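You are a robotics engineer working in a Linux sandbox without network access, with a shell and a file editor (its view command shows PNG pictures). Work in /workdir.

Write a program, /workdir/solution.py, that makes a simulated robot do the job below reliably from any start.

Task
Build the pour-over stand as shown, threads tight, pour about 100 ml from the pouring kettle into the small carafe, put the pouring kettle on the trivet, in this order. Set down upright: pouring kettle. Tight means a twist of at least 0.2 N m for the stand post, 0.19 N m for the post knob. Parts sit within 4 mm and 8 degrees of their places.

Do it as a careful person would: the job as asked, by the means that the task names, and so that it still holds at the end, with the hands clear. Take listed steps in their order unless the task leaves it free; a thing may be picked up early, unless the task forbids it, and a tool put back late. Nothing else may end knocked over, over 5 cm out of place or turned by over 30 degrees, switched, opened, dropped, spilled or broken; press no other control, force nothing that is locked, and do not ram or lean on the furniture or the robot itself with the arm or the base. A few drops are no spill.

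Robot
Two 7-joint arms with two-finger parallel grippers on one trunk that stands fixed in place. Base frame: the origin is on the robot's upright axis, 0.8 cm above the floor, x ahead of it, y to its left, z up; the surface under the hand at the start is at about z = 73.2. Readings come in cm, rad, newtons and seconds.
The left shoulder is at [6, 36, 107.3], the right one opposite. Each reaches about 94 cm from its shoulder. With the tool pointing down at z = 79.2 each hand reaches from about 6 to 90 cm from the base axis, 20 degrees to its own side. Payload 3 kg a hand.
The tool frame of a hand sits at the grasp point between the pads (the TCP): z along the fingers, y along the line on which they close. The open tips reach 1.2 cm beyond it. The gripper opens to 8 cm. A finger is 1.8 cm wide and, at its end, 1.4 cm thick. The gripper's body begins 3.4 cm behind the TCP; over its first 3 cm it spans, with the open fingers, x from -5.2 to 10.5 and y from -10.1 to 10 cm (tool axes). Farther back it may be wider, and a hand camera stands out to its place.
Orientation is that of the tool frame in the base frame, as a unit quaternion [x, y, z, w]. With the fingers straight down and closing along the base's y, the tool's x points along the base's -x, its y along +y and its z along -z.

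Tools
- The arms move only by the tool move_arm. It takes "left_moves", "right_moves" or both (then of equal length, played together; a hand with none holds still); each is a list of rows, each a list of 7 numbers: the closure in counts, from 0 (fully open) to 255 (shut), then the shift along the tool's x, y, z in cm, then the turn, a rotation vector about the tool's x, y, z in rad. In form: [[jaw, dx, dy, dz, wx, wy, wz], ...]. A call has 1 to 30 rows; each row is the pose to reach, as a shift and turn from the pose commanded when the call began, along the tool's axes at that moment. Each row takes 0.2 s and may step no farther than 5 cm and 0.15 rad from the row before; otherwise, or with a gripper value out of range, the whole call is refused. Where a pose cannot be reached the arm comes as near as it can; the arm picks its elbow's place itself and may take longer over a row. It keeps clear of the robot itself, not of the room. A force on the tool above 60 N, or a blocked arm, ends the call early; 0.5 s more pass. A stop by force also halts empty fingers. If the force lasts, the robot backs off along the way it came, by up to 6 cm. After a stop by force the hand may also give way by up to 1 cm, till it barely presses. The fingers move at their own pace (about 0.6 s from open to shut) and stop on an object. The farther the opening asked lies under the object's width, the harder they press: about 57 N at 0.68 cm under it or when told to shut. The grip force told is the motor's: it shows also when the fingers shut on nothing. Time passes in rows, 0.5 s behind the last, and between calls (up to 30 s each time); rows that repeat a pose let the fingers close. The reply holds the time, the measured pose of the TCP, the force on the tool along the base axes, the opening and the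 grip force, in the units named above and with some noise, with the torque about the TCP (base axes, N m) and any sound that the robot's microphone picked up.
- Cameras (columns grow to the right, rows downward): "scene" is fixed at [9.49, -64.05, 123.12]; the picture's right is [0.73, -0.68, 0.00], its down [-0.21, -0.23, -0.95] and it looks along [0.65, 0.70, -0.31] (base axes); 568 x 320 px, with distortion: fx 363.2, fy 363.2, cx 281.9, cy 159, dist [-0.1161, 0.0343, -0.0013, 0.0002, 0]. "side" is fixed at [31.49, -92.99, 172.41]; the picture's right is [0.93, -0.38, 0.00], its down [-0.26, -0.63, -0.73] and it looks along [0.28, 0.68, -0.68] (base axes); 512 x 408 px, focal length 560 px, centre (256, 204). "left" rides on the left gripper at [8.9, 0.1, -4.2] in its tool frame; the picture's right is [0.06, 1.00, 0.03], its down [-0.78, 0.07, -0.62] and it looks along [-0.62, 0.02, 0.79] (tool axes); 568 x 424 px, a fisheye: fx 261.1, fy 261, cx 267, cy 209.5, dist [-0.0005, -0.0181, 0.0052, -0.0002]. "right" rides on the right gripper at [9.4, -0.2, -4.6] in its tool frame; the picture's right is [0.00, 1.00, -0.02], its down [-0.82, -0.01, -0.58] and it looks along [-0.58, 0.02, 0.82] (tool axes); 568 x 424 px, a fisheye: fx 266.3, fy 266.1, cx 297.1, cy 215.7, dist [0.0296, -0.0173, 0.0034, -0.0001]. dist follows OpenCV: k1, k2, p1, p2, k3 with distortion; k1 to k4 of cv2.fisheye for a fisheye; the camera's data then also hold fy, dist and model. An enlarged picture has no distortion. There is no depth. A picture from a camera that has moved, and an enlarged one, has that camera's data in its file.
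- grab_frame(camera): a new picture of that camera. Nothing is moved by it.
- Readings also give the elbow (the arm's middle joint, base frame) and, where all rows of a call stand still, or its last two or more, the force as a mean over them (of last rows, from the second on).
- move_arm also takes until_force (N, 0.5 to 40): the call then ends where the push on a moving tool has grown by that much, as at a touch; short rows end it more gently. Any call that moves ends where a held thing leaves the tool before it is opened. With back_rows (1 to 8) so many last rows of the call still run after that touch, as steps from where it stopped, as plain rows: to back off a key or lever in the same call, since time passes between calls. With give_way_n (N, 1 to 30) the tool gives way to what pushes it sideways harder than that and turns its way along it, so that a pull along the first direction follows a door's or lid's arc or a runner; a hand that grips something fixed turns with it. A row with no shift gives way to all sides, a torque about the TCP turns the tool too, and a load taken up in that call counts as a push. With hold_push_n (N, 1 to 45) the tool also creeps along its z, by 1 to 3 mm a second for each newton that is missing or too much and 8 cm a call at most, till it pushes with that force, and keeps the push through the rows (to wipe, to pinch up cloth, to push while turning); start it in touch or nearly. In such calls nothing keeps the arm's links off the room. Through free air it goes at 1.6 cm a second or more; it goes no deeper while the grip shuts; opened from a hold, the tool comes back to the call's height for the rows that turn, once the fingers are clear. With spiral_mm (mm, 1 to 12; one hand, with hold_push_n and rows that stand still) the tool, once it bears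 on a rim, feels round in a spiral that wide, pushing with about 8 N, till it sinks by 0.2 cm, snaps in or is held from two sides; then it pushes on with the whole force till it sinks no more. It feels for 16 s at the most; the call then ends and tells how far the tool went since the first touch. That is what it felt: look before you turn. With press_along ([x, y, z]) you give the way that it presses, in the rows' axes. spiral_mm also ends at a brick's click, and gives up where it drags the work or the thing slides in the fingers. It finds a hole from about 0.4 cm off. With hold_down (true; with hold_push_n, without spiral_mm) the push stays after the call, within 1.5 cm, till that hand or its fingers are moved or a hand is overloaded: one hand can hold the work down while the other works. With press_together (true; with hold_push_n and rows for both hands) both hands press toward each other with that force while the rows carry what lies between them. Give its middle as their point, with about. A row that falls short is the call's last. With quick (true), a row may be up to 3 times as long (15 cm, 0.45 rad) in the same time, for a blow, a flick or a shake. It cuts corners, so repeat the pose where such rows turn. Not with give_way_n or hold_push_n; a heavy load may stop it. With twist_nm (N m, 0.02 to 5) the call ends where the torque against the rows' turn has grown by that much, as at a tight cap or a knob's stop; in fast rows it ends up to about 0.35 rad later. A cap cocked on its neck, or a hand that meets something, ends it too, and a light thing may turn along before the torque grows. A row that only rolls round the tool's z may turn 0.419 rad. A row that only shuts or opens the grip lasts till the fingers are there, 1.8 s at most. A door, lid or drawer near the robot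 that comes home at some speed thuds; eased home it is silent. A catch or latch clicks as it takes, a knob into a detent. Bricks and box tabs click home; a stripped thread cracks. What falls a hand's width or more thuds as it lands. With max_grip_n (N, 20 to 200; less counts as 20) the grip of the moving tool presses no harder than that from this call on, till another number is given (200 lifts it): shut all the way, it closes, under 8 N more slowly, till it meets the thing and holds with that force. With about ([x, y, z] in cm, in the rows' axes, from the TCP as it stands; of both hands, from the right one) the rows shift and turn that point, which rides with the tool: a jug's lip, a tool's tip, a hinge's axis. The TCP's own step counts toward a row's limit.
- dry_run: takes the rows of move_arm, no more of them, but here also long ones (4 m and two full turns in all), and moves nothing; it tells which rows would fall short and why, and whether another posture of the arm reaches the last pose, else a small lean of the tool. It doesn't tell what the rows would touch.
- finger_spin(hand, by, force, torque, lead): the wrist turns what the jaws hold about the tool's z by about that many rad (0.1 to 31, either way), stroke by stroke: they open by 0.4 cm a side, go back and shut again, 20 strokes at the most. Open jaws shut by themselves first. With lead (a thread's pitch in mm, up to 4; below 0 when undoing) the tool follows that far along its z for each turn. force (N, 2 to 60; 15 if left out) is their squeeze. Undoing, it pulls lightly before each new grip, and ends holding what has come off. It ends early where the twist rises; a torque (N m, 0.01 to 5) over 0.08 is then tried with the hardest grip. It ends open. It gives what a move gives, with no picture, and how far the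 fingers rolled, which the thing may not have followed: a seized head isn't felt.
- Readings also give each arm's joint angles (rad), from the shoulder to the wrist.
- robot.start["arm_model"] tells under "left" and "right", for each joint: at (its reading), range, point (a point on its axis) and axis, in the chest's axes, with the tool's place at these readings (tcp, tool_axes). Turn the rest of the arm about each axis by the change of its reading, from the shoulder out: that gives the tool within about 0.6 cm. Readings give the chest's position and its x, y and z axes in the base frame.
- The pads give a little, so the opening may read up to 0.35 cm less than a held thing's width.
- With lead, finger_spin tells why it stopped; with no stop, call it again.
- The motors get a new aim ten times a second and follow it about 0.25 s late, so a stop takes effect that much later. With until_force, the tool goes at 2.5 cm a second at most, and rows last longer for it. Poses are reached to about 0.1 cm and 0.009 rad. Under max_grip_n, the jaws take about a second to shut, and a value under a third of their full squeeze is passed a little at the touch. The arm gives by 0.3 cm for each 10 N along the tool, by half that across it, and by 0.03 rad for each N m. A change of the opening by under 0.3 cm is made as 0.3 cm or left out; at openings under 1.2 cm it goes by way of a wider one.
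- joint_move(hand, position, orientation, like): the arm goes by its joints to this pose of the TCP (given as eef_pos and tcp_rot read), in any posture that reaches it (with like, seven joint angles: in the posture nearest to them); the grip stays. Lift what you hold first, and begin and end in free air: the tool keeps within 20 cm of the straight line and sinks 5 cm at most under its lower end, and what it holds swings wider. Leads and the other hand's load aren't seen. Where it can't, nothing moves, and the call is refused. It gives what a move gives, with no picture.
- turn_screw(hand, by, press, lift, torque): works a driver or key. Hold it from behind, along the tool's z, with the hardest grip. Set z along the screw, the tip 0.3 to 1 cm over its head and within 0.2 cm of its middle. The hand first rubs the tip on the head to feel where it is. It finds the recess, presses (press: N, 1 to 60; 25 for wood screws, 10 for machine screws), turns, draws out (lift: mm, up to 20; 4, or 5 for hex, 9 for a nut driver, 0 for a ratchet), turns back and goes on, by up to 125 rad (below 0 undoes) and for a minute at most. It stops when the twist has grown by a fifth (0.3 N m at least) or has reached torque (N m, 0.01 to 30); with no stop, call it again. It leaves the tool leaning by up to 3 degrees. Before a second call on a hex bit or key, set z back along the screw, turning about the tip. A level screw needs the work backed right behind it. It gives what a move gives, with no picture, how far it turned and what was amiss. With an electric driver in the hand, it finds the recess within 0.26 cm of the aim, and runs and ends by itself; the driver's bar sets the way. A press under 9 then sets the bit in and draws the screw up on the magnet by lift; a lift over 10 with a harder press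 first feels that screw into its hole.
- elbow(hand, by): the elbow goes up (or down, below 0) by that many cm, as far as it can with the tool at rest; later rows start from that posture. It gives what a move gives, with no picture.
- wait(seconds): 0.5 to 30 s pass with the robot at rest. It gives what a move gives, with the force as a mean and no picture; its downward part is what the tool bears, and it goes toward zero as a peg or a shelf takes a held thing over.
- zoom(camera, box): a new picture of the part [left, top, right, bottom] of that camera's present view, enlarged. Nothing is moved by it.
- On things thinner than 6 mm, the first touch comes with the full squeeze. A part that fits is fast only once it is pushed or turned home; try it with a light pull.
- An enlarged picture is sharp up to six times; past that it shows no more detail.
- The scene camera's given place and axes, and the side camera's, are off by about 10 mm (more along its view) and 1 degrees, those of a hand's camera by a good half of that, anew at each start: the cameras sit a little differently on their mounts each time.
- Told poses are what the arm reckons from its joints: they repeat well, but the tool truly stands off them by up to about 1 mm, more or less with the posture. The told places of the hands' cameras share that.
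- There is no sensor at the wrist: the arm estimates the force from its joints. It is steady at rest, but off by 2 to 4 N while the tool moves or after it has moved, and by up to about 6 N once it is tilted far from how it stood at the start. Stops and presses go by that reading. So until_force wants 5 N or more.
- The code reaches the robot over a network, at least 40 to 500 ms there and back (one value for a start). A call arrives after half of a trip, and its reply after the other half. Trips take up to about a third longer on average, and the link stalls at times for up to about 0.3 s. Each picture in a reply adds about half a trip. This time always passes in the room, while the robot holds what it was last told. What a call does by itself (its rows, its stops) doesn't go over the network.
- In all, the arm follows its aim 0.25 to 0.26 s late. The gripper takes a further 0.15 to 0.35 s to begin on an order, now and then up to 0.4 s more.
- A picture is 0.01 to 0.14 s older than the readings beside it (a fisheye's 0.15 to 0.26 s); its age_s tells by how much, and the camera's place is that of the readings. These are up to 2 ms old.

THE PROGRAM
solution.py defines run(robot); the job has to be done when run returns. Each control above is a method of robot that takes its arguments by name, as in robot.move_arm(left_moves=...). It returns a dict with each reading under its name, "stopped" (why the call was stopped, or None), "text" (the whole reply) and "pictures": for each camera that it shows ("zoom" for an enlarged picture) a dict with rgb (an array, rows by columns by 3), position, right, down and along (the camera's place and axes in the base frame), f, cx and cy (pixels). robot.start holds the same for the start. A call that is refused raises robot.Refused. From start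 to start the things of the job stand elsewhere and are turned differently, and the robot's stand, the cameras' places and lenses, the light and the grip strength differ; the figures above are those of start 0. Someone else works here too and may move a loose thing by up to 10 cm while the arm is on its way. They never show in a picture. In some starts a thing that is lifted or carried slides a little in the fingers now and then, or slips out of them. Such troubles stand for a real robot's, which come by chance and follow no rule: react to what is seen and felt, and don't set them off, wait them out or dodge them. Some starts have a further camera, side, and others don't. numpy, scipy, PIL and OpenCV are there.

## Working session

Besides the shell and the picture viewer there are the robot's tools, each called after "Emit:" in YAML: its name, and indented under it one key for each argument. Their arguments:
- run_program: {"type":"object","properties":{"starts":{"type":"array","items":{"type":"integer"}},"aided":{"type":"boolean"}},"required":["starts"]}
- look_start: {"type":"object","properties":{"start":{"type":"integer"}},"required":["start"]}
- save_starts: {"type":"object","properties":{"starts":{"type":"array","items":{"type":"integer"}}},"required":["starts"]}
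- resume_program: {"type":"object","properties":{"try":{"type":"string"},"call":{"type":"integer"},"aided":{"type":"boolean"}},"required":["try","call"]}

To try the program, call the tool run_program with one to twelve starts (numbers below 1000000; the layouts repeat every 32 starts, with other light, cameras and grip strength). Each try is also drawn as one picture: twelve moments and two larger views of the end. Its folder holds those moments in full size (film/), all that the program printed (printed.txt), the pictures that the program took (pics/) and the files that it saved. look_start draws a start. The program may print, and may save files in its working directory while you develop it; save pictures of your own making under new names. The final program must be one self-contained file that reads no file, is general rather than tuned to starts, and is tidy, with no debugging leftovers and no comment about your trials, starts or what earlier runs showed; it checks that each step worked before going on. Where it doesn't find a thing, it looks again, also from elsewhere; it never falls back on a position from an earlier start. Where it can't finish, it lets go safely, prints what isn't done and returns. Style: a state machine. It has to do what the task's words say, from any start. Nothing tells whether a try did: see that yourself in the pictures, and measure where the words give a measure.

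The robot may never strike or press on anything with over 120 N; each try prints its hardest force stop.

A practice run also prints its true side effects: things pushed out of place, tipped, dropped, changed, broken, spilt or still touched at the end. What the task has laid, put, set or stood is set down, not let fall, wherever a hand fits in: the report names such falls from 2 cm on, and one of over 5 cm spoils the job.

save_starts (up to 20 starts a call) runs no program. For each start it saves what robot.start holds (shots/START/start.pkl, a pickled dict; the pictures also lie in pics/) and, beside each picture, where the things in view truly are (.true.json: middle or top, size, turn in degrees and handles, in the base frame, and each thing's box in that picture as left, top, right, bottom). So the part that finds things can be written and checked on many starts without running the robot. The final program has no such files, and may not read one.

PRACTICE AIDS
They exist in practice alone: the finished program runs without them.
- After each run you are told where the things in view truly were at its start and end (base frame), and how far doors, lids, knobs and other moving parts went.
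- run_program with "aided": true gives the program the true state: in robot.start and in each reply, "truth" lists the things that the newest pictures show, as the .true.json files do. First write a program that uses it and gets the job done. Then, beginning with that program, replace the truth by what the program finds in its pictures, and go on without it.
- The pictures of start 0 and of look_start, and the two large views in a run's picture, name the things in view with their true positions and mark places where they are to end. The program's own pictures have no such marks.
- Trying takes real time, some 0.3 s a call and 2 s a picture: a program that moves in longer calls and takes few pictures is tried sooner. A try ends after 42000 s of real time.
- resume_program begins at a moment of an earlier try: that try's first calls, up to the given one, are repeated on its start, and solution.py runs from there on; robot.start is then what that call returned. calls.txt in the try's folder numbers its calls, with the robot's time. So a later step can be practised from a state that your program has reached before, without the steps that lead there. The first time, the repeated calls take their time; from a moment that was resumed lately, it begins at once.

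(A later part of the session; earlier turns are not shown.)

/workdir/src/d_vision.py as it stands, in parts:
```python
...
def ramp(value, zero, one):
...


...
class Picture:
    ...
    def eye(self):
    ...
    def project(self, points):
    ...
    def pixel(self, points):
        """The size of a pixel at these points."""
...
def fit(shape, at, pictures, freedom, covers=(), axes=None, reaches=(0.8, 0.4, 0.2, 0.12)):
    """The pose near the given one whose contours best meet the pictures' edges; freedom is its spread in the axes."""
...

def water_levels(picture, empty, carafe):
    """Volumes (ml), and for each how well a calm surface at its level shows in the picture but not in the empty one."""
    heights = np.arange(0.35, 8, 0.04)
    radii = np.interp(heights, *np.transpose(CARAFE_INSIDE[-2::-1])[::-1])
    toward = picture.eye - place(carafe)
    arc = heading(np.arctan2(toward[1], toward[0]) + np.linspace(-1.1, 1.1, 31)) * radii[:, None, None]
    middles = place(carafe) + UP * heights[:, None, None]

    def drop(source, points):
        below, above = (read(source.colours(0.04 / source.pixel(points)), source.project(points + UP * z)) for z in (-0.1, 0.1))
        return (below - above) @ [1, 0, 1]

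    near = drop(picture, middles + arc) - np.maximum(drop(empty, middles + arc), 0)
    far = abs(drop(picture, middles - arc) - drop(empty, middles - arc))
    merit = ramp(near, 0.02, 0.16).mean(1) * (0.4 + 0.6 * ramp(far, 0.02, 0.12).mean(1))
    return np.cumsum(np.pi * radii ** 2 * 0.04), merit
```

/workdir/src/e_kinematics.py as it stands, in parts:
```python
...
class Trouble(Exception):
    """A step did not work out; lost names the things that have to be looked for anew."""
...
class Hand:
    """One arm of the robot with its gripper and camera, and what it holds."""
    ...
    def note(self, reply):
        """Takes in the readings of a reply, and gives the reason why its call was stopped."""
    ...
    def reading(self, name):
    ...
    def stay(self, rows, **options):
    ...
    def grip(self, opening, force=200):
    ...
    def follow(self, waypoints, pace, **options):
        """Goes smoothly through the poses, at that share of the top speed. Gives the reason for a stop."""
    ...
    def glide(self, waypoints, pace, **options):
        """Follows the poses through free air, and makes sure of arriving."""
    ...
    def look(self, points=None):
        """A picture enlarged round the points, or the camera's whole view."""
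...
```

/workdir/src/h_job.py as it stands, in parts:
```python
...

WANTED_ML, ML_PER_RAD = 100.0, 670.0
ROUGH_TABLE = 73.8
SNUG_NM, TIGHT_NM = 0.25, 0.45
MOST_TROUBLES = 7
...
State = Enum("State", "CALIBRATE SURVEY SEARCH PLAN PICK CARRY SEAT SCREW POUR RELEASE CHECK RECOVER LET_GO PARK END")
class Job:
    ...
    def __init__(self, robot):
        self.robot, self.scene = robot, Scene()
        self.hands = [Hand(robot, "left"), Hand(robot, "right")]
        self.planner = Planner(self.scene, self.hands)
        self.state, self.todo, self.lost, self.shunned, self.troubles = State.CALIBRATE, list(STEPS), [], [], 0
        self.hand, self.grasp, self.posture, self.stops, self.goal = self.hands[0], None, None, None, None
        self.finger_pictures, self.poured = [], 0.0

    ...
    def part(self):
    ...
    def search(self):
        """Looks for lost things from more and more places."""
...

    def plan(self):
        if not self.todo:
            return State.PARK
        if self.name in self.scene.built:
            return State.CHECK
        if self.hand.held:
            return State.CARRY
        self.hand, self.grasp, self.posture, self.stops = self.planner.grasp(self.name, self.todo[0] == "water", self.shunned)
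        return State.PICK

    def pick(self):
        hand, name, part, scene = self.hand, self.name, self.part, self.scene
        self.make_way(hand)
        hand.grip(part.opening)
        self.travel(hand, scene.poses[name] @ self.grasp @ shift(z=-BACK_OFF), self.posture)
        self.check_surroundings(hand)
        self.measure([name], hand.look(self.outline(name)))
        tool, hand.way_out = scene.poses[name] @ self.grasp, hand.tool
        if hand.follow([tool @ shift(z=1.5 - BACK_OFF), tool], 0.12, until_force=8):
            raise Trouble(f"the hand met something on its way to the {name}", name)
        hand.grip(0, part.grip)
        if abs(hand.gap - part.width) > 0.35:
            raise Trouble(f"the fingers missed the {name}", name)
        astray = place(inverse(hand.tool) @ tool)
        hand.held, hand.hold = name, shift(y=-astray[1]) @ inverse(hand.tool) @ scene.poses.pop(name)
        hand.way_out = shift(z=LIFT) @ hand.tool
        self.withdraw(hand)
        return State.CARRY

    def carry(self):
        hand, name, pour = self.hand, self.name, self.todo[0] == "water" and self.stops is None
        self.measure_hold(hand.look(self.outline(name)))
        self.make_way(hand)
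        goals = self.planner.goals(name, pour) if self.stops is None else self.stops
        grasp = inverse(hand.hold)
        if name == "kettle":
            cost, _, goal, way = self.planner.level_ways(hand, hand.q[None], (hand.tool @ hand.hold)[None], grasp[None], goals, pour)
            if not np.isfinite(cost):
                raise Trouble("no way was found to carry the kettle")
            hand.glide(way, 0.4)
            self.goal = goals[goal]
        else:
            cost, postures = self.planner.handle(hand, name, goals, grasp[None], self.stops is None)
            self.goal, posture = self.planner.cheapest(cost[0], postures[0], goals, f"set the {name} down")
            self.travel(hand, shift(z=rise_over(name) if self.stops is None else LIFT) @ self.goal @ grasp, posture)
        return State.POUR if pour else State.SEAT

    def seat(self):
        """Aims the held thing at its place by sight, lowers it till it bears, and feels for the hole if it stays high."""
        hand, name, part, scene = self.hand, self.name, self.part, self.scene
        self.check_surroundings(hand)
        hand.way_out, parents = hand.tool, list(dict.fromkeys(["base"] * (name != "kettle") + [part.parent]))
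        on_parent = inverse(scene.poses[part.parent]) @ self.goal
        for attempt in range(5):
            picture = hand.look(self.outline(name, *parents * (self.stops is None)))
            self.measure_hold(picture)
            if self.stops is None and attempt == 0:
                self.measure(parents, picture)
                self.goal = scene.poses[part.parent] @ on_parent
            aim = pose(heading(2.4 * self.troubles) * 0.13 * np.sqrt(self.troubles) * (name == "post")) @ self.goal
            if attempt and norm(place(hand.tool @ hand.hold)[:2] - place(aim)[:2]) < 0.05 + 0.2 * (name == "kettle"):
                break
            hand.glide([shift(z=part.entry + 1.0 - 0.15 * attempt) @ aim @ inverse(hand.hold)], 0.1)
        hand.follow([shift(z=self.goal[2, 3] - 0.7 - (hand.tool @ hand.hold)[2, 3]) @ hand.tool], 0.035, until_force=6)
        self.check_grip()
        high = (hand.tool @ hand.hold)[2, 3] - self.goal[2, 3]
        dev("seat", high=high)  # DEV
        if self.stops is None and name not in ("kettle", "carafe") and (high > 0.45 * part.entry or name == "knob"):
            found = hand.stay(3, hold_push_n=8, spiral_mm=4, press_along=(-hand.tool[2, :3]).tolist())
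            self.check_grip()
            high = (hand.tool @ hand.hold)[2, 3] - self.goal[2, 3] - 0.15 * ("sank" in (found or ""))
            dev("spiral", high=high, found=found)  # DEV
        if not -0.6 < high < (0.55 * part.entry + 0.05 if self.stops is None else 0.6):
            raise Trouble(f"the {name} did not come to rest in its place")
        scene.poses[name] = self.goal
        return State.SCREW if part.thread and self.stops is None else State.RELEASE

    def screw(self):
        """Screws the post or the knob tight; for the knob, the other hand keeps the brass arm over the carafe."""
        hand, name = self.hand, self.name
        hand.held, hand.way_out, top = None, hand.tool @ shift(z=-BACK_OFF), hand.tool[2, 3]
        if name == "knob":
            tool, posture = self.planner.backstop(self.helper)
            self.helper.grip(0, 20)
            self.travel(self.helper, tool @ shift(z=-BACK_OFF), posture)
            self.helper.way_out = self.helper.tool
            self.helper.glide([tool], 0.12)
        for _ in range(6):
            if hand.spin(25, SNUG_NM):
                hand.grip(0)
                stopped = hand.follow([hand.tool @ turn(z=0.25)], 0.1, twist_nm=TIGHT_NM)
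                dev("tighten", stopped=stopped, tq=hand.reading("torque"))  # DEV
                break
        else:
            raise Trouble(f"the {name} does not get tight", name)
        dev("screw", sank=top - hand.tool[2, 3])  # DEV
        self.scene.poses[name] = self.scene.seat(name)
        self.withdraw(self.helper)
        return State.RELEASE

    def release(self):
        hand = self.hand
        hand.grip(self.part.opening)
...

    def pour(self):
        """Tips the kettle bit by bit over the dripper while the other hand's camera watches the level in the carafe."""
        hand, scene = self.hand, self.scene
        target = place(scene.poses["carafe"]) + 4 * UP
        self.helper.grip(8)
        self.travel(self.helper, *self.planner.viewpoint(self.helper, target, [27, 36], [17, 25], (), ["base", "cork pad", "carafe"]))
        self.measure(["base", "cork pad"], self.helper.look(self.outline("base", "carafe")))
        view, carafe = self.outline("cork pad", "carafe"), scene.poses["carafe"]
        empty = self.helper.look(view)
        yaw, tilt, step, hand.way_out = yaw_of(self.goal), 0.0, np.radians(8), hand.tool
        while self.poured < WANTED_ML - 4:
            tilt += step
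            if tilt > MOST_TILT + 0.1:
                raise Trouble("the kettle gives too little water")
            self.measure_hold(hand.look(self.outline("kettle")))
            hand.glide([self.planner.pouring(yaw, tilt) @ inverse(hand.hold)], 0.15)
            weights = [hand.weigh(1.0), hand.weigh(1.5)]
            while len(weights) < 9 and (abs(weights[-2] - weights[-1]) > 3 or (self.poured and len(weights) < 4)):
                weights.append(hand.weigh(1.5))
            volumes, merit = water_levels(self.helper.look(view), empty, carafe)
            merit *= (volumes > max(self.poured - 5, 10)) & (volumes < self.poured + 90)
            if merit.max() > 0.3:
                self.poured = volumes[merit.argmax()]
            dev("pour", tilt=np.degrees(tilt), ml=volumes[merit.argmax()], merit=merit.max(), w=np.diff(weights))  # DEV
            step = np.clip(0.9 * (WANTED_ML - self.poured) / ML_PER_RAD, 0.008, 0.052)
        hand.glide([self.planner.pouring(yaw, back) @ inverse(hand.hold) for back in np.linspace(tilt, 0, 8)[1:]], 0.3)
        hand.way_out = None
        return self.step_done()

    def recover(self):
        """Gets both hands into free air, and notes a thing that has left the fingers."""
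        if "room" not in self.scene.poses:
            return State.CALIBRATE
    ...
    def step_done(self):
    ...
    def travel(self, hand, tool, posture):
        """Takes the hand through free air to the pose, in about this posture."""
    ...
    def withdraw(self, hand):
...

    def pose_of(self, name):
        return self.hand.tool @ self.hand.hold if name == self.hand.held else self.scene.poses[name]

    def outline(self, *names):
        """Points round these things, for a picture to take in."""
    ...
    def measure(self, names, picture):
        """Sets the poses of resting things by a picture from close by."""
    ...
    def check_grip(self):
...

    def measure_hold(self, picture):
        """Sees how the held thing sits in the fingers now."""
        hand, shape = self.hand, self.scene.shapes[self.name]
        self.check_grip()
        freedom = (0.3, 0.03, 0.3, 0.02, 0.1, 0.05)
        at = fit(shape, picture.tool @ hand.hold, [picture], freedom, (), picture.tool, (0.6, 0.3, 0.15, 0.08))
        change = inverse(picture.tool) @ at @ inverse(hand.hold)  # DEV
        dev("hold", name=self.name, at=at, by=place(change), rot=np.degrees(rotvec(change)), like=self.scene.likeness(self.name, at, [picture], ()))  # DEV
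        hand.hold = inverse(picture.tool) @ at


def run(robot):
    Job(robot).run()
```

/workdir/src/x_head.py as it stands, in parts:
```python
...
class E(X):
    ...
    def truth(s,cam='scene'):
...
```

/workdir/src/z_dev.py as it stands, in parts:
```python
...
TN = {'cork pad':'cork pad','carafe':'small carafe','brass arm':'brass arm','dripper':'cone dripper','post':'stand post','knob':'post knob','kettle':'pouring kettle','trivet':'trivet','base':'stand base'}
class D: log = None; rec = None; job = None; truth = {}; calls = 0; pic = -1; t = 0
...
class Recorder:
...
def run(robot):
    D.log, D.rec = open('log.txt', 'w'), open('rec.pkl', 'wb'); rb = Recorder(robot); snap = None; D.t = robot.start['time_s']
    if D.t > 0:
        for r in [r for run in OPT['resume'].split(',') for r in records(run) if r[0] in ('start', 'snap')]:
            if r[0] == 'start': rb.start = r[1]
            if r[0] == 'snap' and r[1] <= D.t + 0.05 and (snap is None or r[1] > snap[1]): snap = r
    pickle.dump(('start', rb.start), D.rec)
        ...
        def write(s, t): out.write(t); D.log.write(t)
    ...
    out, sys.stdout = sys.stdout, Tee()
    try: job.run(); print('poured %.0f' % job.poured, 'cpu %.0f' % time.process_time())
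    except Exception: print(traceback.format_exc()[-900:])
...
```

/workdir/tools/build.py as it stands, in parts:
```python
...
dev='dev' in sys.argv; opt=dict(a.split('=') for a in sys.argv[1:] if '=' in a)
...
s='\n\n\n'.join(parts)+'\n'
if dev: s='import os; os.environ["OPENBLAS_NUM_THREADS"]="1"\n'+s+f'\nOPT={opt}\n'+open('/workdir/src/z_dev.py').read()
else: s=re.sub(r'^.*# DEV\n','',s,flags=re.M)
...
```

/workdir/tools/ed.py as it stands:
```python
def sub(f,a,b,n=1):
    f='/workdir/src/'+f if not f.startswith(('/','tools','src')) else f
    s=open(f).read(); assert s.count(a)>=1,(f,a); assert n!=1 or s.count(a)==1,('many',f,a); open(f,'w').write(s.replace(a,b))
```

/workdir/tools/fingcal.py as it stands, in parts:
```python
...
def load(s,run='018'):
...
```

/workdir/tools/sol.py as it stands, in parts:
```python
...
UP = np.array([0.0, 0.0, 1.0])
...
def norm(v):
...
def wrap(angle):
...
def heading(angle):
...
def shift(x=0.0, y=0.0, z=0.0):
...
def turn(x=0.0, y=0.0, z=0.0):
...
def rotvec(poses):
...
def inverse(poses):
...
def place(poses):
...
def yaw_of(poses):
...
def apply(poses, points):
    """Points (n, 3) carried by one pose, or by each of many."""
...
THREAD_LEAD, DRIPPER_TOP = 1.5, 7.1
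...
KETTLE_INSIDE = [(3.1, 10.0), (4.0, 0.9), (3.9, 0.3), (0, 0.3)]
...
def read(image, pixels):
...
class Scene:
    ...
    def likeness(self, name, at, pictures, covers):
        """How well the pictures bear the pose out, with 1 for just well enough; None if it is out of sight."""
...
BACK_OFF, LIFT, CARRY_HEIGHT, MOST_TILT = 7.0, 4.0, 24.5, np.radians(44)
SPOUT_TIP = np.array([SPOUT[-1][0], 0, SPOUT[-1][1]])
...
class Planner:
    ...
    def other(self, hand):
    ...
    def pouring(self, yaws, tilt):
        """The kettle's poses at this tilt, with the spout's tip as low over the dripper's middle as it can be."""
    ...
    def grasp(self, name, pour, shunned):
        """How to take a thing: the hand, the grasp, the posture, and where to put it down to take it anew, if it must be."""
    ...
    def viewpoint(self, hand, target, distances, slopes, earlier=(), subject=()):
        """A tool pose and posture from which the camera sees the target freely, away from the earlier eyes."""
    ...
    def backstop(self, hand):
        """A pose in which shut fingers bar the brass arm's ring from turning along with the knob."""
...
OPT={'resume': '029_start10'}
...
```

View /workdir/tmp/a.png

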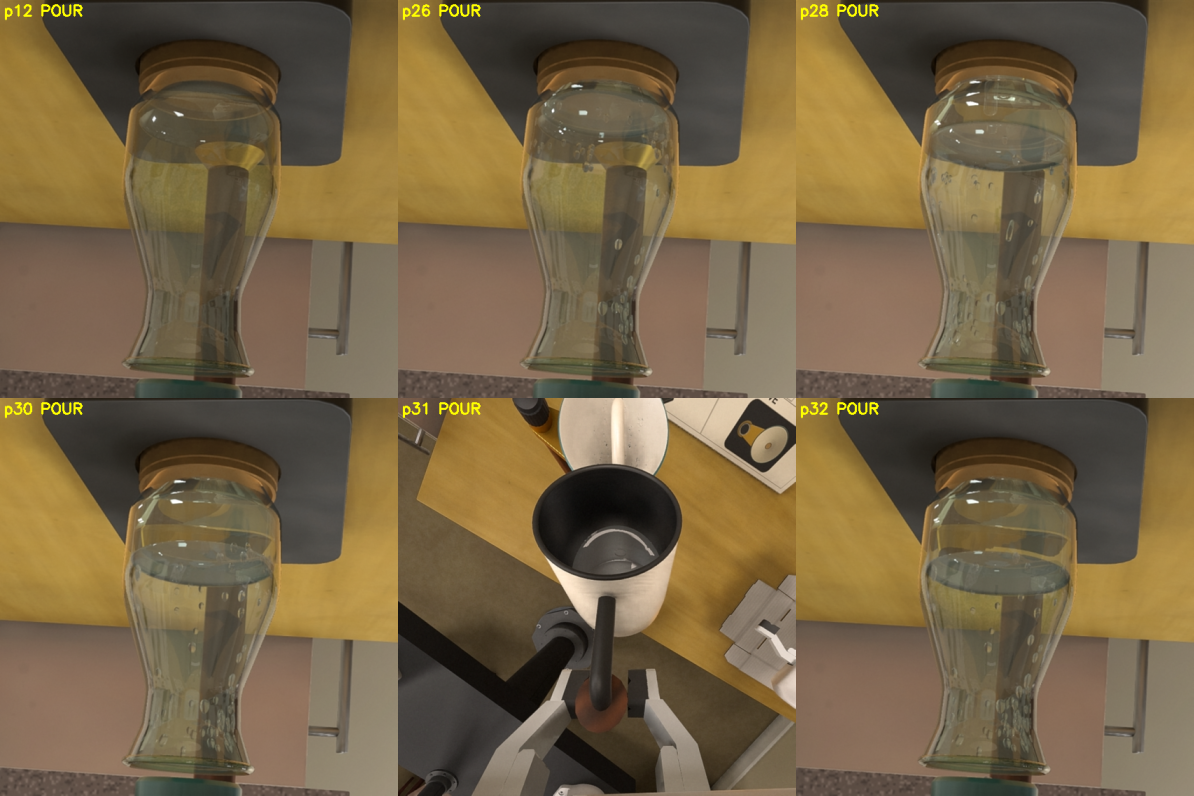

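```bash
cd /workdir && PYTHONPATH=tools python - <<'E'
from ed import sub
sub('z_dev.py',"    try: job.run();","    if 'exp' in OPT: exec(open('/workdir/tmp/' + OPT['exp']).read(), globals()); job.run = lambda: exp(job)\n    try: job.run();")
E
cat > tmp/e1.py <<'E'
def yaws(job):
    job.hand.look()
    return [D.truth.get(TN[n],{}).get('turn', D.truth.get(TN[n],{}).get('yaw')) for n in ('knob','brass arm','post','base')]
def tq(h):
    v=[]
    for _ in range(3): h.stay(1); v.append(h.reading('torque')[2])
    return np.round(v,2)
def exp(job):
    h=job.hand; h.note(job.robot.wait(seconds=0.5)); h.jaw=round(255*(1-h.gap/8))
    print('open',tq(h),yaws(job)); print(D.truth.get('post knob'))
    h.grip(0); y0=yaw_of(h.tool)
    for k in range(10):
        h.follow([h.tool@turn(z=0.07)],0.1)
        print(round(np.degrees(wrap(yaw_of(h.tool)-y0)),1),tq(h),h.gap,yaws(job))
    h.grip(4.4); print('open',tq(h),yaws(job))
E
python tools/build.py dev resume=030_start10 exp=e1.py; python - <<'E'
import pickle
for r in ('015','016'):
    pics,log=pickle.load(open(f'/workdir/runs/{r}_start10/data.pkl','rb'))
    print(open(f'/workdir/runs/{r}_start10/printed.txt').read()[-1500:])
E
```

```text
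1713 lines
74, 24.01, 93.73] F [0.4, -0.1, 0.5] M [0.18, 0.02, 0.9] gap 2.58 49.8  
       [('post knob', 51.0, [70.8, 24.1, 93.5]), ('brass arm', -74.0, [72.3, 18.9, 91.5]), ('stand post', -172.0, [70.8, 24.1, 84.8]), ('stand base', -73.0, [72.6, 18.3, 75.5])]
12 t 522.5 [70.74, 24.01, 93.73] F [0.1, -1.5, 0.5] M [0.15, 0.07, 0.83] gap 2.66 50.1  
       [('post knob', 52.0, [70.8, 24.1, 93.5]), ('brass arm', -74.0, [72.3, 18.9, 91.5]), ('stand post', -172.0, [70.8, 24.1, 84.8]), ('stand base', -73.0, [72.6, 18.3, 75.5])]
13 t 524.4 [70.73, 24.01, 93.73] F [-0.8, -1.7, 1.3] M [0.23, -0.16, 0.68] gap 2.7 49.7  
       [('post knob', 52.0, [70.8, 24.1, 93.5]), ('brass arm', -74.0, [72.3, 18.9, 91.5]), ('stand post', -172.0, [70.8, 24.1, 84.8]), ('stand base', -73.0, [72.6, 18.3, 75.5])]
14 t 526.3 [70.73, 24.01, 93.73] F [1.5, -0.1, 0.4] M [-0.09, 0.12, 0.39] gap 2.72 50.0  
       [('post knob', 52.0, [70.8, 24.1, 93.5]), ('brass arm', -74.0, [72.3, 18.9, 91.5]), ('stand post', -172.0, [70.8, 24.1, 84.8]), ('stand base', -73.0, [72.6, 18.3, 75.5])]
15 t 528.3 [70.72, 24.04, 93.73] F [-0.2, 0.7, 1.6] M [-0.02, -0.03, 0.23] gap 2.7 50.0  
       [('post knob', 52.0, [70.8, 24.1, 93.5]), ('brass arm', -74.0, [72.3, 18.9, 91.5]), ('stand post', -172.0, [70.8, 24.1, 84.8]), ('stand base', -73.0, [72.6, 18.3, 75.5])]
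       [('post knob', 52.0, [70.8, 24.1, 93.5]), ('brass arm', -74.0, [72.3, 18.9, 91.5]), ('stand post', -172.0, [70.8, 24.1, 84.8]), ('stand base', -73.0, [72.6, 18.3, 75.5])]

168.0, -68.0]
undo 2 0.02 2.55 -1.372 None None [60.0, -68.0, -168.0, -68.0]
undo 3 0.02 2.55 -1.358 None None [61.0, -68.0, -168.0, -68.0]
undo 4 -0.02 2.55 -1.339 None None [63.0, -67.0, -168.0, -68.0]
undo 5 0.0 2.55 -1.316 None None [64.0, -66.0, -168.0, -68.0]
undo 6 0.08 2.55 -1.302 None None [65.0, -66.0, -168.0, -68.0]
undo 7 -0.12 2.55 -1.281 None None [66.0, -66.0, -168.0, -68.0]
undo 8 0.13 2.55 -1.262 None None [68.0, -66.0, -168.0, -68.0]
undo 9 0.04 2.55 -1.241 None None [69.0, -66.0, -168.0, -68.0]
do 0 -0.04 2.55 -1.258 None None [68.0, -66.0, -168.0, -68.0]
do 1 0.17 2.55 -1.274 None None [67.0, -66.0, -168.0, -68.0]
do 2 0.08 2.55 -1.295 None None [66.0, -67.0, -168.0, -68.0]
do 3 0.07 2.55 -1.314 None None [65.0, -68.0, -168.0, -68.0]
do 4 0.1 2.55 -1.33 None None [64.0, -68.0, -168.0, -68.0]
do 5 0.14 2.55 -1.351 None None [62.0, -69.0, -168.0, -68.0]
do 6 0.06 2.55 -1.374 None None [61.0, -70.0, -168.0, -68.0]
do 7 0.04 2.55 -1.389 None None [62.0, -73.0, -168.0, -68.0]
do 8 0.12 2.55 -1.412 None None [61.0, -74.0, -168.0, -68.0]
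do 9 0.23 2.55 -1.426 None None [60.0, -74.0, -168.0, -68.0]
do 10 0.16 2.55 -1.443 None None [59.0, -74.0, -168.0, -68.0]
do 11 0.33 2.55 -1.463 None None [58.0, -74.0, -168.0, -68.0]
do 12 0.28 2.55 -1.482 None None [57.0, -74.0, -168.0, -68.0]
do 13 0.59 2.55 -1.492 None None [56.0, -74.0, -168.0, -68.0]
do 14 1.03 2.55 -1.499 None None [56.0, -74.0, -168.0, -68.0]
open -0.04 3.93 -1.524 None None [56.0, -74.0, -168.0, -68.0]
```

Emit:
resume_program:
  try: "030_start10"
  call: 196
  aided: true

```text
start 10: the program ran to its end; ended at 654 s after 61 calls; force stops 0; side effects: po arm is still touched; picture: runs/031_start10/film.png
truly, at the start (base frame, cm): cork pad middle [54.7, 26.9, 74.7], turned -76.0 degrees; small carafe middle [76.6, 37.3, 80.2], turned -38.0 degrees; brass arm middle [58.3, 14.7, 75.0], turned -75.0 degrees; cone dripper middle [71.3, 48.0, 77.6], turned -47.0 degrees; stand post middle [51.6, 42.5, 75.4], turned 131.0 degrees; post knob middle [69.7, 35.9, 75.0], turned -145.0 degrees; pouring kettle middle [72.8, -8.3, 79.1], turned -158.0 degrees; trivet top [64.6, 0.1, 74.8], turned -168.0 degrees; trivet middle [64.6, 0.1, 74.4], turned -78.0 degrees
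truly, at the end (base frame, cm): cork pad middle [74.1, 14.7, 76.1], turned -132.0 degrees; small carafe middle [74.1, 14.8, 82.7], turned -64.0 degrees; brass arm middle [73.0, 18.3, 91.5], turned -71.0 degrees; cone dripper middle [71.3, 48.0, 77.6], turned -47.0 degrees; stand post middle [71.2, 23.4, 84.8], turned -131.0 degrees; post knob middle [71.2, 23.4, 93.5], turned -133.0 degrees; pouring kettle middle [72.8, -8.3, 79.1], turned -158.0 degrees; trivet top [64.6, 0.1, 74.8], turned -168.0 degrees; stand base middle [73.1, 17.7, 75.5], turned -71.0 degrees; trivet middle [64.6, 0.1, 74.4], turned -78.0 degrees; pour-over stand leaflet middle [103.6, 17.5, 87.3], turned -71.0 degrees; sample box inner wall middle [80.6, -21.6, 74.2], turned to -0.0 degrees (shut 90.0, open 0.0); sample box wall top middle [81.3, -24.4, 74.2], turned to -0.0 degrees (shut 90.0, open 0.0); sample box front wall middle [82.0, -27.3, 74.2], turned to -0.0 degrees (shut 90.0, open 0.0); sample box right front ear middle [71.5, -30.0, 74.2], turned to -0.0 degrees (shut 90.0, open 0.0); sample box left front ear middle [92.5, -24.9, 74.2], turned to -0.0 degrees (shut 90.0, open 0.0)
truly, parts that move: sample box inner wall turns from 90 (shut) to 0 (open) degrees: -0 at the start, -0 to -0 on the way, -0 at the end; sample box wall top turns from 90 (shut) to 0 (open) degrees: -0 at the start, -0 to -0 on the way, -0 at the end; sample box front wall turns from 90 (shut) to 0 (open) degrees: -0 at the start, -0 to -0 on the way, -0 at the end; sample box right front ear turns from 90 (shut) to 0 (open) degrees: -0 at the start, -0 to -0 on the way, -0 at the end; sample box left front ear turns from 90 (shut) to 0 (open) degrees: -0 at the start, -0 to -0 on the way, -0 at the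 end
open [0.18 0.18 0.18] [-93.0, -66.0, -131.0, -71.0]
{'name': 'post knob', 'centre': [71.2, 23.4, 93.5], 'size': [2.8, 2.8, 1.9], 'yaw': -93.0, 'tilt': 0, 'foot_top_z': [92.5, 94.4]}
-3.7 [0.09 0.08 0.06] 2.55 [-97.0, -70.0, -131.0, -71.0]
-7.7 [0.18 0.18 0.18] 2.55 [-101.0, -71.0, -131.0, -71.0]
-11.8 [0.19 0.2  0.19] 2.53 [-105.0, -71.0, -131.0, -71.0]
-15.9 [0.14 0.13 0.14] 2.53 [-109.0, -70.0, -131.0, -71.0]
-19.5 [0.42 0.41 0.4 ] 2.55 [-113.0, -71.0, -131.0, -71.0]
-23.4 [0.37 0.37 0.36] 2.55 [-117.0, -71.0, -131.0, -71.0]
-27.6 [0.32 0.32 0.32] 2.55 [-121.0, -71.0, -131.0, -71.0]
-31.6 [0.3  0.29 0.29] 2.55 [-125.0, -71.0, -131.0, -71.0]
-35.6 [0.26 0.25 0.25] 2.55 [-129.0, -71.0, -131.0, -71.0]
-40.0 [0.07 0.08 0.08] 2.55 [-133.0, -71.0, -131.0, -71.0]
open [0.1  0.09 0.1 ] [-133.0, -71.0, -131.0, -71.0]
poured 0 cpu 1
```

```bash
cd /workdir; cat > tmp/e1.py <<'E'
def yaws(job):
    job.hand.look(job.outline('base'))
    return [D.truth.get(TN[n],{}).get('yaw') for n in ('post','base')]
def exp(job):
    h=job.hand; h.note(job.robot.wait(seconds=0.5)); h.jaw=round(255*(1-h.gap/8))
    print('open',h.reading('torque')[2],yaws(job))
    h.grip(0); y0=yaw_of(h.tool)
    for a in [-.02]*6+[-.1]+[.1]+[.02]*16+[-.02]*8:
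        h.follow([h.tool@turn(z=a)],0.1)
        print(a,round(np.degrees(wrap(yaw_of(h.tool)-y0)),1),h.reading('torque')[2],h.reading('force')[2],*yaws(job))
E
python tools/build.py dev resume=029_start10 exp=e1.py
```

```text
1713 lines
```

Emit:
resume_program:
  try: "029_start10"
  call: 136
  aided: true

```text
start 10: the program ran to its end; ended at 383 s after 67 calls; force stops 0; side effects: po post is still touched; picture: runs/032_start10/film.png
truly, at the start (base frame, cm): cork pad middle [54.7, 26.9, 74.7], turned -76.0 degrees; small carafe middle [76.6, 37.3, 80.2], turned -38.0 degrees; brass arm middle [58.3, 14.7, 75.0], turned -75.0 degrees; cone dripper middle [71.3, 48.0, 77.6], turned -47.0 degrees; stand post middle [51.6, 42.5, 75.4], turned 131.0 degrees; post knob middle [69.7, 35.9, 75.0], turned -145.0 degrees; pouring kettle middle [72.8, -8.3, 79.1], turned -158.0 degrees; trivet top [64.6, 0.1, 74.8], turned -168.0 degrees; trivet middle [64.6, 0.1, 74.4], turned -78.0 degrees
truly, at the end (base frame, cm): cork pad middle [74.1, 14.6, 76.1], turned -132.0 degrees; small carafe middle [74.1, 14.7, 82.7], turned -63.0 degrees; brass arm middle [58.3, 14.7, 75.0], turned -75.0 degrees; cone dripper middle [71.3, 48.0, 77.6], turned -47.0 degrees; stand post middle [71.1, 23.4, 84.8], turned -123.0 degrees; post knob middle [69.7, 35.9, 75.0], turned -145.0 degrees; pouring kettle middle [72.8, -8.3, 79.1], turned -158.0 degrees; trivet top [64.6, 0.1, 74.8], turned -168.0 degrees; stand base middle [73.1, 17.7, 75.5], turned -71.0 degrees; trivet middle [64.6, 0.1, 74.4], turned -78.0 degrees; pour-over stand leaflet middle [103.6, 17.5, 87.3], turned -71.0 degrees
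open 0.11 [-128.0, -71.0]
-0.02 0.9 -0.18 0.4 -128.0 -71.0
-0.02 1.6 -0.17 0.8 -128.0 -71.0
-0.02 2.9 -0.21 1.4 -127.0 -71.0
-0.02 4.0 -0.27 1.0 -126.0 -71.0
-0.02 5.6 -0.06 -0.2 -125.0 -71.0
-0.02 6.4 -0.12 0.6 -124.0 -71.0
-0.1 12.3 0.06 0.6 -118.0 -71.0
0.1 7.6 0.12 0.5 -123.0 -71.0
0.02 6.4 0.31 0.2 -124.0 -71.0
0.02 5.2 0.25 1.2 -125.0 -71.0
0.02 4.1 0.27 0.9 -126.0 -71.0
0.02 3.0 0.19 0.0 -127.0 -71.0
0.02 1.6 0.22 0.3 -129.0 -71.0
0.02 0.4 0.2 1.0 -130.0 -71.0
0.02 -0.5 0.41 0.5 -131.0 -71.0
0.02 -1.3 0.6 0.3 -131.0 -71.0
0.02 -2.6 0.53 -0.2 -131.0 -71.0
0.02 -3.5 0.46 0.1 -131.0 -71.0
0.02 -4.8 0.5 -0.3 -131.0 -71.0
0.02 -5.9 0.41 1.1 -131.0 -71.0
0.02 -7.1 0.64 0.2 -131.0 -71.0
0.02 -8.4 0.41 -0.1 -131.0 -71.0
0.02 -9.6 0.32 0.3 -131.0 -71.0
0.02 -10.8 0.3 -0.3 -131.0 -71.0
-0.02 -10.5 -0.26 -0.3 -131.0 -71.0
-0.02 -9.5 -0.27 0.0 -130.0 -71.0
-0.02 -8.4 -0.21 -0.9 -129.0 -71.0
-0.02 -7.3 -0.13 0.2 -128.0 -71.0
-0.02 -6.4 -0.26 0.2 -127.0 -71.0
-0.02 -5.3 -0.12 -0.5 -126.0 -71.0
-0.02 -4.2 -0.28 0.0 -125.0 -71.0
-0.02 -2.5 -0.11 0.2 -123.0 -71.0
poured 0 cpu 1
```

```bash
cd /workdir && grep -m3 -A3 "undo 0" runs/016_start10/printed.txt | cut -c1-100; grep -B8 "undo 0" runs/016_start10/printed.txt | cut -c1-200; cat > tmp/e1.py <<'E'
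def yaws(job):
    job.hand.look(job.outline('base'))
    return [D.truth.get(TN[n],{}).get('yaw') for n in (job.name,'base')]
def series(job,a,n):
    h=job.hand; v=[]
    for k in range(n):
        h.follow([h.tool@turn(z=a)],0.15); v.append(int(round(h.reading('torque')[2]*100)))
    print(a,*v,'|',yaws(job),'gap',h.gap,h.reading('grasp_force'))
def exp(job):
    h=job.hand; h.note(job.robot.wait(seconds=0.5)); h.jaw=round(255*(1-h.gap/8))
    series(job,-.04,14); series(job,.04,14)
    h.grip(0)
    series(job,.04,12); series(job,-.04,25); series(job,.04,30)
    h.grip(4.2); h.follow([h.tool@shift(z=0.4)],.1); h.grip(0)
    series(job,.04,12); series(job,-.04,8); series(job,.04,12)
    h.grip(4.2); print(yaws(job))
E
python tools/build.py dev resume=029_start10 exp=e1.py
```

```text
free undo 0.16 3.97 -1.429 None None [56.0, -69.0, -168.0, -68.0]
shut 0.12 2.55 -1.431 None None [56.0, -69.0, -168.0, -68.0]
undo 0 -0.03 2.55 -1.41 None None [58.0, -69.0, -168.0, -68.0]
undo 1 -0.09 2.55 -1.391 None None [59.0, -69.0, -168.0, -68.0]
undo 2 0.02 2.55 -1.372 None None [60.0, -68.0, -168.0, -68.0]
undo 3 0.02 2.55 -1.358 None None [61.0, -68.0, -168.0, -68.0]
spin .45 0.09 4.28 -1.508 the twist at the wrist rose to the torque asked for 0.419 [56.0, -69.0, -168.0, -68.0]
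spin .45 0.02 3.97 -1.517 the twist at the wrist rose to the torque asked for 0.017 [56.0, -69.0, -168.0, -68.0]
free undo 0.16 3.97 -1.429 None None [56.0, -69.0, -168.0, -68.0]
shut 0.12 2.55 -1.431 None None [56.0, -69.0, -168.0, -68.0]
undo 0 -0.03 2.55 -1.41 None None [58.0, -69.0, -168.0, -68.0]
1713 lines
```

Emit:
resume_program:
  try: "029_start10"
  call: 136
  aided: true

```text
start 10: the program ran to its end; ended at 544 s after 142 calls; force stops 0; side effects: po post is still touched; picture: runs/033_start10/film.png
truly, at the start (base frame, cm): cork pad middle [54.7, 26.9, 74.7], turned -76.0 degrees; small carafe middle [76.6, 37.3, 80.2], turned -38.0 degrees; brass arm middle [58.3, 14.7, 75.0], turned -75.0 degrees; cone dripper middle [71.3, 48.0, 77.6], turned -47.0 degrees; stand post middle [51.6, 42.5, 75.4], turned 131.0 degrees; post knob middle [69.7, 35.9, 75.0], turned -145.0 degrees; pouring kettle middle [72.8, -8.3, 79.1], turned -158.0 degrees; trivet top [64.6, 0.1, 74.8], turned -168.0 degrees; trivet middle [64.6, 0.1, 74.4], turned -78.0 degrees
truly, at the end (base frame, cm): cork pad middle [74.1, 14.6, 76.1], turned -132.0 degrees; small carafe middle [74.1, 14.7, 82.7], turned -63.0 degrees; brass arm middle [58.3, 14.7, 75.0], turned -75.0 degrees; cone dripper middle [71.3, 48.0, 77.6], turned -47.0 degrees; stand post middle [71.1, 23.4, 84.8], turned -131.0 degrees; post knob middle [69.7, 35.9, 75.0], turned -145.0 degrees; pouring kettle middle [72.8, -8.3, 79.1], turned -158.0 degrees; trivet top [64.6, 0.1, 74.8], turned -168.0 degrees; stand base middle [73.1, 17.6, 75.5], turned -71.0 degrees; trivet middle [64.6, 0.1, 74.4], turned -78.0 degrees; pour-over stand leaflet middle [103.6, 17.5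, 87.3], turned -71.0 degrees
-0.04 12 4 10 5 -7 1 11 3 5 2 6 7 0 -13 | [-128.0, -71.0] gap 3.44 0.1
0.04 -4 -1 5 -10 6 11 5 -8 -14 8 4 -13 9 5 | [-128.0, -71.0] gap 3.44 0.1
0.04 51 44 49 35 36 23 8 38 46 47 54 47 | [-131.0, -71.0] gap 2.09 50.0
-0.04 -24 -35 -21 1 -17 -10 -14 -11 7 -9 -5 0 -1 5 7 24 11 0 -8 -8 -8 7 7 5 9 | [-76.0, -71.0] gap 2.09 49.9
0.04 0 8 16 23 14 3 11 -11 28 4 14 16 10 22 8 19 23 19 19 15 29 15 35 63 37 61 47 42 30 20 | [-131.0, -71.0] gap 2.09 50.1
0.04 32 34 50 31 50 47 54 21 50 18 37 41 | [-131.0, -71.0] gap 2.11 49.3
-0.04 -9 -17 -32 -9 -14 -12 -22 -1 | [-114.0, -71.0] gap 2.11 50.3
0.04 18 19 24 36 27 13 29 33 57 53 59 48 | [-131.0, -71.0] gap 2.11 49.6
[-131.0, -71.0]
poured 0 cpu 1
```

```bash
cd /workdir
cat > tmp/t.py <<'E'
import sys; sys.path.insert(0,'tools')
from rl import *
g=np.mgrid[-4:4:.1,-4:4:.1,.35:10:.1].reshape(3,-1).T
g=g[norm(g[:,:2])<np.interp(g[:,2],*np.transpose(KETTLE_INSIDE[-2::-1])[::-1])]
for t in range(0,52,4):
    print(t,round((apply(turn(y=np.radians(t)),g-SPOUT_TIP)[:,2]<0).sum()*1e-3),end=' | ')
E
python tmp/t.py; cat tools/lev1.py; python tools/lev1.py | tail -32
```

```text
0 364 | 4 341 | 8 315 | 12 287 | 16 257 | 20 225 | 24 189 | 28 148 | 32 102 | 36 60 | 40 31 | 44 12 | 48 3 | from vlib import *
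S=build_shapes(); R=pickle.load(open('/workdir/data/vis1.pkl','rb')); cams,_,_=load(10); cam=cams['left']; cam.mount,cam.table_colour=R[10][0]['left']
ims=[]
for run in('013','014'):
    pics,log=pickle.load(open(f'/workdir/runs/{run}_start10/data.pkl','rb')); P=[Picture(p,cam,8) for p in pics if p['tag'][0]=='c']
    c=fit(S['cork pad'],shift(74.2,15.4,75.4),P[:1],(.5,.5,.3,0,0,0)); a=fit(S['carafe'],shift(z=1.05)@c,P[:1],(.3,.3,.01,0,0,0)); print(place(c),place(a))
    for p in P:
        v,m=water_levels(p,P[0],a); k=m.argmax(); m2=np.where(abs(v-v[k])>12,m,0); print(p.shot['tag'],'%.0f %.2f (%.0f %.2f)'%(v[k],m[k],v[m2.argmax()],m2.max()),end=' | ')
        if run=='013': ims.append(overlay(p,[(S['carafe'],a)] if p is P[0] else [])[100:,60:440])
    print()
mont(ims,'/workdir/tmp/a.png',6,.7)
[74.39667893 15.1412612  75.64791828] [74.63052579 15.18471397 76.69821454]
c0 1 0.00 (1 0.00) | c10 155 0.02 (126 0.01) | c13 144 0.00 (128 0.00) | c16 156 0.01 (126 0.01) | c19 156 0.01 (126 0.01) | c22 34 0.05 (52 0.05) | c25 1 0.38 (66 0.10) | c28 35 0.61 (1 0.21) | c31 71 0.67 (1 0.24) | c34 106 0.86 (1 0.18) | c37 139 0.63 (4 0.13) | c40 173 0.69 (4 0.11) | c43 1 0.33 (144 0.06) | 
[74.41312356 15.16386624 75.6601459 ] [74.64633792 15.19289434 76.71045491]
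c0 1 0.00 (1 0.00) | c0 1 0.34 (49 0.11) | c1 61 0.42 (1 0.37) | c2 86 0.48 (74 0.36) | c3 104 0.57 (1 0.43) | c4 122 0.63 (1 0.43) | c5 126 0.51 (1 0.42) | c6 123 0.83 (1 0.17) | c7 124 0.94 (1 0.28) | c8 124 0.93 (1 0.27) | c9 124 0.93 (1 0.26) | c10 124 0.92 (1 0.22) | c11 124 0.92 (1 0.26) | c12 124 0.84 (1 0.21) | c13 124 0.94 (1 0.26) | c14 124 0.94 (1 0.27) | c15 124 0.94 (1 0.27) | ce 124 0.94 (1 0.28) | 
```

```bash
cd /workdir && PYTHONPATH=tools python - <<'E'
from ed import sub
import re
def replace_def(f,name,new):
    f='/workdir/src/'+f; s=open(f).read()
    m=re.search(r'^( *)def '+name+r'\(.*?(?=^\1(def |@|# ---)|^\S|\Z)',s,flags=re.M|re.S); assert m,name
    tail=m.group(0)[len(m.group(0).rstrip()):]
    open(f,'w').write(s[:m.start()]+(new.strip('\n')+tail if new else '')+s[m.end():])
open('tools/ed.py','a').write('''import re
def replace_def(f,name,new):
    """replaces a METHOD (or removes it if new is empty)"""
    f='/workdir/src/'+f; s=open(f).read()
    m=re.search(r'^( +)def '+name+r'\\(.*?(?=^\\1(def |@|# ---)|^\\S|\\Z)',s,flags=re.M|re.S); assert m,name
    tail=m.group(0)[len(m.group(0).rstrip()):]
    open(f,'w').write(s[:m.start()]+(new.strip('\\n')+tail if new else '')+s[m.end():])
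''')
replace_def('e_kinematics.py','weigh','''
    def twist(self, most):
        """Turns on by a short stroke with the hardest grip, and gives the twist (N m) that the thing bore."""
        opening, sense = self.gap, self.chain.axes[6] @ self.chain.tool[:3, 2]
        if sense * (self.q[6] - (self.chain.low[6] + self.chain.high[6]) / 2) > 0:
            self.glide([self.tool @ turn(z=-0.5)], 0.8)
        self.grip(0)
        twists = []
        while len(twists) < 6 and max(twists, default=0) < most:
            self.follow([self.tool @ turn(z=0.08)], 0.08, twist_nm=0.3)
            twists.append(-self.tool[:3, 2] @ self.reading("torque"))
        self.grip(opening)
        dev("twist", twists=twists)  # DEV
        return twists[-1] if twists[-1] >= most else np.mean(twists)
''')
replace_def('e_kinematics.py','spin','''
    def spin(self, torque):
        """Screws the thing between the fingers on by a few turns, and tells whether it seemed to resist."""
        stopped = self.note(self.robot.finger_spin(hand=self.side, by=25, force=30, torque=torque, lead=THREAD_LEAD))
        self.jaw = round(255 * (1 - self.gap / 8))
        if stopped and "twist" not in stopped:
            raise Trouble(f"screwing failed: {stopped}")
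        return bool(stopped)
''')
replace_def('h_job.py','screw','''
    def screw(self):
        """Screws the post or the knob tight; for the knob, the other hand keeps the brass arm over the carafe."""
        hand, name, scene = self.hand, self.name, self.scene
        hand.held, hand.way_out, top = None, hand.tool @ shift(z=-BACK_OFF), hand.tool[2, 3]
        if name == "knob":
            tool, posture = self.planner.backstop(self.helper)
            self.helper.grip(0, 20)
            self.travel(self.helper, tool @ shift(z=-BACK_OFF), posture)
            self.helper.way_out = self.helper.tool
            self.helper.glide([tool], 0.12)
        surplus = 0.0
        for _ in range(16):
            if surplus or hand.spin(SNUG_NM):
                surplus = max(surplus + hand.twist(FIRM_NM) - TIGHT_NM, 0.0)
                self.measure(["base"], hand.look(self.outline("base")))
            if surplus > FIRM_NM:
                break
            if top - hand.tool[2, 3] > self.part.thread + 0.9:
                raise Trouble(f"the {name} turns without getting tight", name)
        else:
            raise Trouble(f"the {name} does not get tight", name)
        dev("screw", sank=top - hand.tool[2, 3])  # DEV
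        return State.RELEASE
''')
sub('h_job.py',"hand, name, scene = self.hand, self.name, self.scene\n        hand.held","hand, name = self.hand, self.name\n        hand.held")
sub('h_job.py',"SNUG_NM, TIGHT_NM = 0.25, 0.45","TIGHT_NM, SNUG_NM, FIRM_NM = 0.2, 0.3, 0.55")
sub('h_job.py',"""        self.withdraw(hand)
        return State.CHECK if self.stops is None else State.PLAN""","""        self.withdraw(self.helper)
        self.withdraw(hand)
        return State.PLAN""")
replace_def('h_job.py','plan','''
    def plan(self):
        if not self.todo or self.troubles > MOST_TROUBLES:
            return State.PARK
        if self.name in self.scene.built:
            return State.CHECK
        if self.hand.held:
            return State.CARRY
        self.hand, self.grasp, self.posture, self.stops = self.planner.grasp(self.name, self.todo[0] == "water", self.shunned)
        return State.PICK
''')
sub('h_job.py',"""        self.withdraw(hand)
        return State.PLAN""","""        self.withdraw(hand)
        return State.CHECK if self.stops is None else State.PLAN""")
replace_def('h_job.py','pour','''
    def pour(self):
        """Tips the kettle bit by bit over the dripper while the other hand's camera watches the level in the carafe."""
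        hand, helper, scene = self.hand, self.helper, self.scene
        helper.grip(8)
        self.travel(helper, *self.planner.viewpoint(helper, place(scene.poses["carafe"]) + 4 * UP, [27, 36], [17, 25], (),
                                                    ["base", "cork pad", "carafe"]))
        self.measure(["base"], helper.look(self.outline("base")))
        view, carafe = self.outline("cork pad", "carafe"), scene.poses["carafe"]
        self.empty = self.empty or (helper.look(view), carafe)
        hand.way_out, step = hand.tool, 0.0
        while self.poured < WANTED_ML - 4:
            self.tilt += step
            if self.tilt > MOST_TILT + 0.1:
                raise Trouble("the kettle gives too little water")
            self.poured += step * ML_PER_RAD * (self.poured > 0)
            for again in range(4 if self.poured else 1):
                self.measure_hold(hand.look(self.outline("kettle")))
                self.tip(self.tilt, 0.015 * (again > 0))
                hand.stay(10)
            volumes, merit = water_levels((helper.look(view), carafe), self.empty)
            likely = merit * (volumes > 10) * ramp(abs(volumes - self.poured), 60, 20)
            if likely.max() > 0.25:
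                self.poured = volumes[likely.argmax()]
            elif merit.max() > 0.12 and not self.poured:
                self.poured = 12.0
            dev("pour", tilt=np.degrees(self.tilt), poured=self.poured, ml=volumes[likely.argmax()], likely=likely.max(), merit=merit.max())  # DEV
            step = np.clip(0.9 * (WANTED_ML - self.poured) / ML_PER_RAD, 0.008, 0.045)
        self.tip(0.0)
        hand.way_out = None
        return self.step_done()
''')
sub('h_job.py',"""    def pose_of(self""",'''    def tip(self, tilt, leeway=0.0):
        """Turns the kettle about the tip of its spout to this tilt, unless it is within the leeway of it."""
        hand = self.hand
        now = -np.arcsin((hand.tool @ hand.hold)[2, 0])
        if abs(tilt - now) > leeway:
            tilts = np.linspace(now, tilt, int(abs(tilt - now) / 0.1) + 2)[1:]
            hand.glide([self.planner.pouring(yaw_of(self.goal), each) @ inverse(hand.hold) for each in tilts], 0.2)

    def pose_of(self''')
sub('h_job.py',"self.finger_pictures, self.poured = [], 0.0","self.finger_pictures, self.empty, self.tilt, self.poured = [], None, FIRST_TILT, 0.0")
sub('h_job.py',"WANTED_ML, ML_PER_RAD = 100.0, 670.0","WANTED_ML, ML_PER_RAD, FIRST_TILT = 100.0, 660.0, 0.1")
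sub('d_vision.py','''def water_levels(picture, empty, carafe):
    """Volumes (ml), and for each how well a calm surface at its level shows in the picture but not in the empty one."""
''','''def water_levels(now, empty):
    """Volumes (ml), and how well a calm surface shows at each in one (picture, carafe's pose) but not in the other."""
''')
sub('d_vision.py','''    toward = picture.eye - place(carafe)
    arc = heading(np.arctan2(toward[1], toward[0]) + np.linspace(-1.1, 1.1, 31)) * radii[:, None, None]
    middles = place(carafe) + UP * heights[:, None, None]

    def drop(source, points):
        below, above = (read(source.colours(0.04 / source.pixel(points)), source.project(points + UP * z)) for z in (-0.1, 0.1))
        return (below - above) @ [1, 0, 1]

    near = drop(picture, middles + arc) - np.maximum(drop(empty, middles + arc), 0)
    far = abs(drop(picture, middles - arc) - drop(empty, middles - arc))
''','''
    def drop(picture, carafe, side):
        toward = side * (picture.eye - place(carafe))
        arc = heading(np.arctan2(toward[1], toward[0]) + np.linspace(-1.1, 1.1, 31))
        points = place(carafe) + UP * heights[:, None, None] + arc * radii[:, None, None]
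        colours = picture.colours(0.04 / picture.pixel(points))
        return (read(colours, picture.project(points - 0.1 * UP)) - read(colours, picture.project(points + 0.1 * UP))) @ [1, 0, 1]

    near = drop(*now, 1) - np.maximum(drop(*empty, 1), 0)
    far = abs(drop(*now, -1) - drop(*empty, -1))
''')
replace_def('h_job.py','measure_hold','''
    def measure_hold(self, picture):
        """Sees how the held thing sits in the fingers now."""
        hand, shape = self.hand, self.scene.shapes[self.name]
        self.check_grip()
        slides = [np.eye(4), *shift(x=[-0.5, 0.5]), *shift(z=[-0.4, 0.4, 0.8]), *turn(y=[-0.25, -0.1, 0.1, 0.25])]
        poses = [fit(shape, picture.tool @ slide @ hand.hold, [picture], (0.3, 0.03, 0.3, 0.02, 0.1, 0.05), (), picture.tool,
                     (0.6, 0.3, 0.15, 0.08)) for slide in slides]
        merit = [self.scene.likeness(self.name, at, [picture], ()) or 0 for at in poses]
        merit[0] += 0.04
        at = poses[np.argmax(merit)]  # DEV
        change = inverse(picture.tool) @ at @ inverse(hand.hold)  # DEV
        dev("hold", name=self.name, at=at, by=place(change), rot=np.degrees(rotvec(change)), like=max(merit), k=int(np.argmax(merit)))  # DEV
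        hand.hold = inverse(picture.tool) @ poses[np.argmax(merit)]
''')
sub('h_job.py',"""            if attempt and norm(""","""            dev("aim", miss=place(hand.tool @ hand.hold)[:2] - place(aim)[:2])  # DEV
            if attempt and norm(""")
E
python tools/build.py dev until=PLAN
```

```text
1738 lines
```

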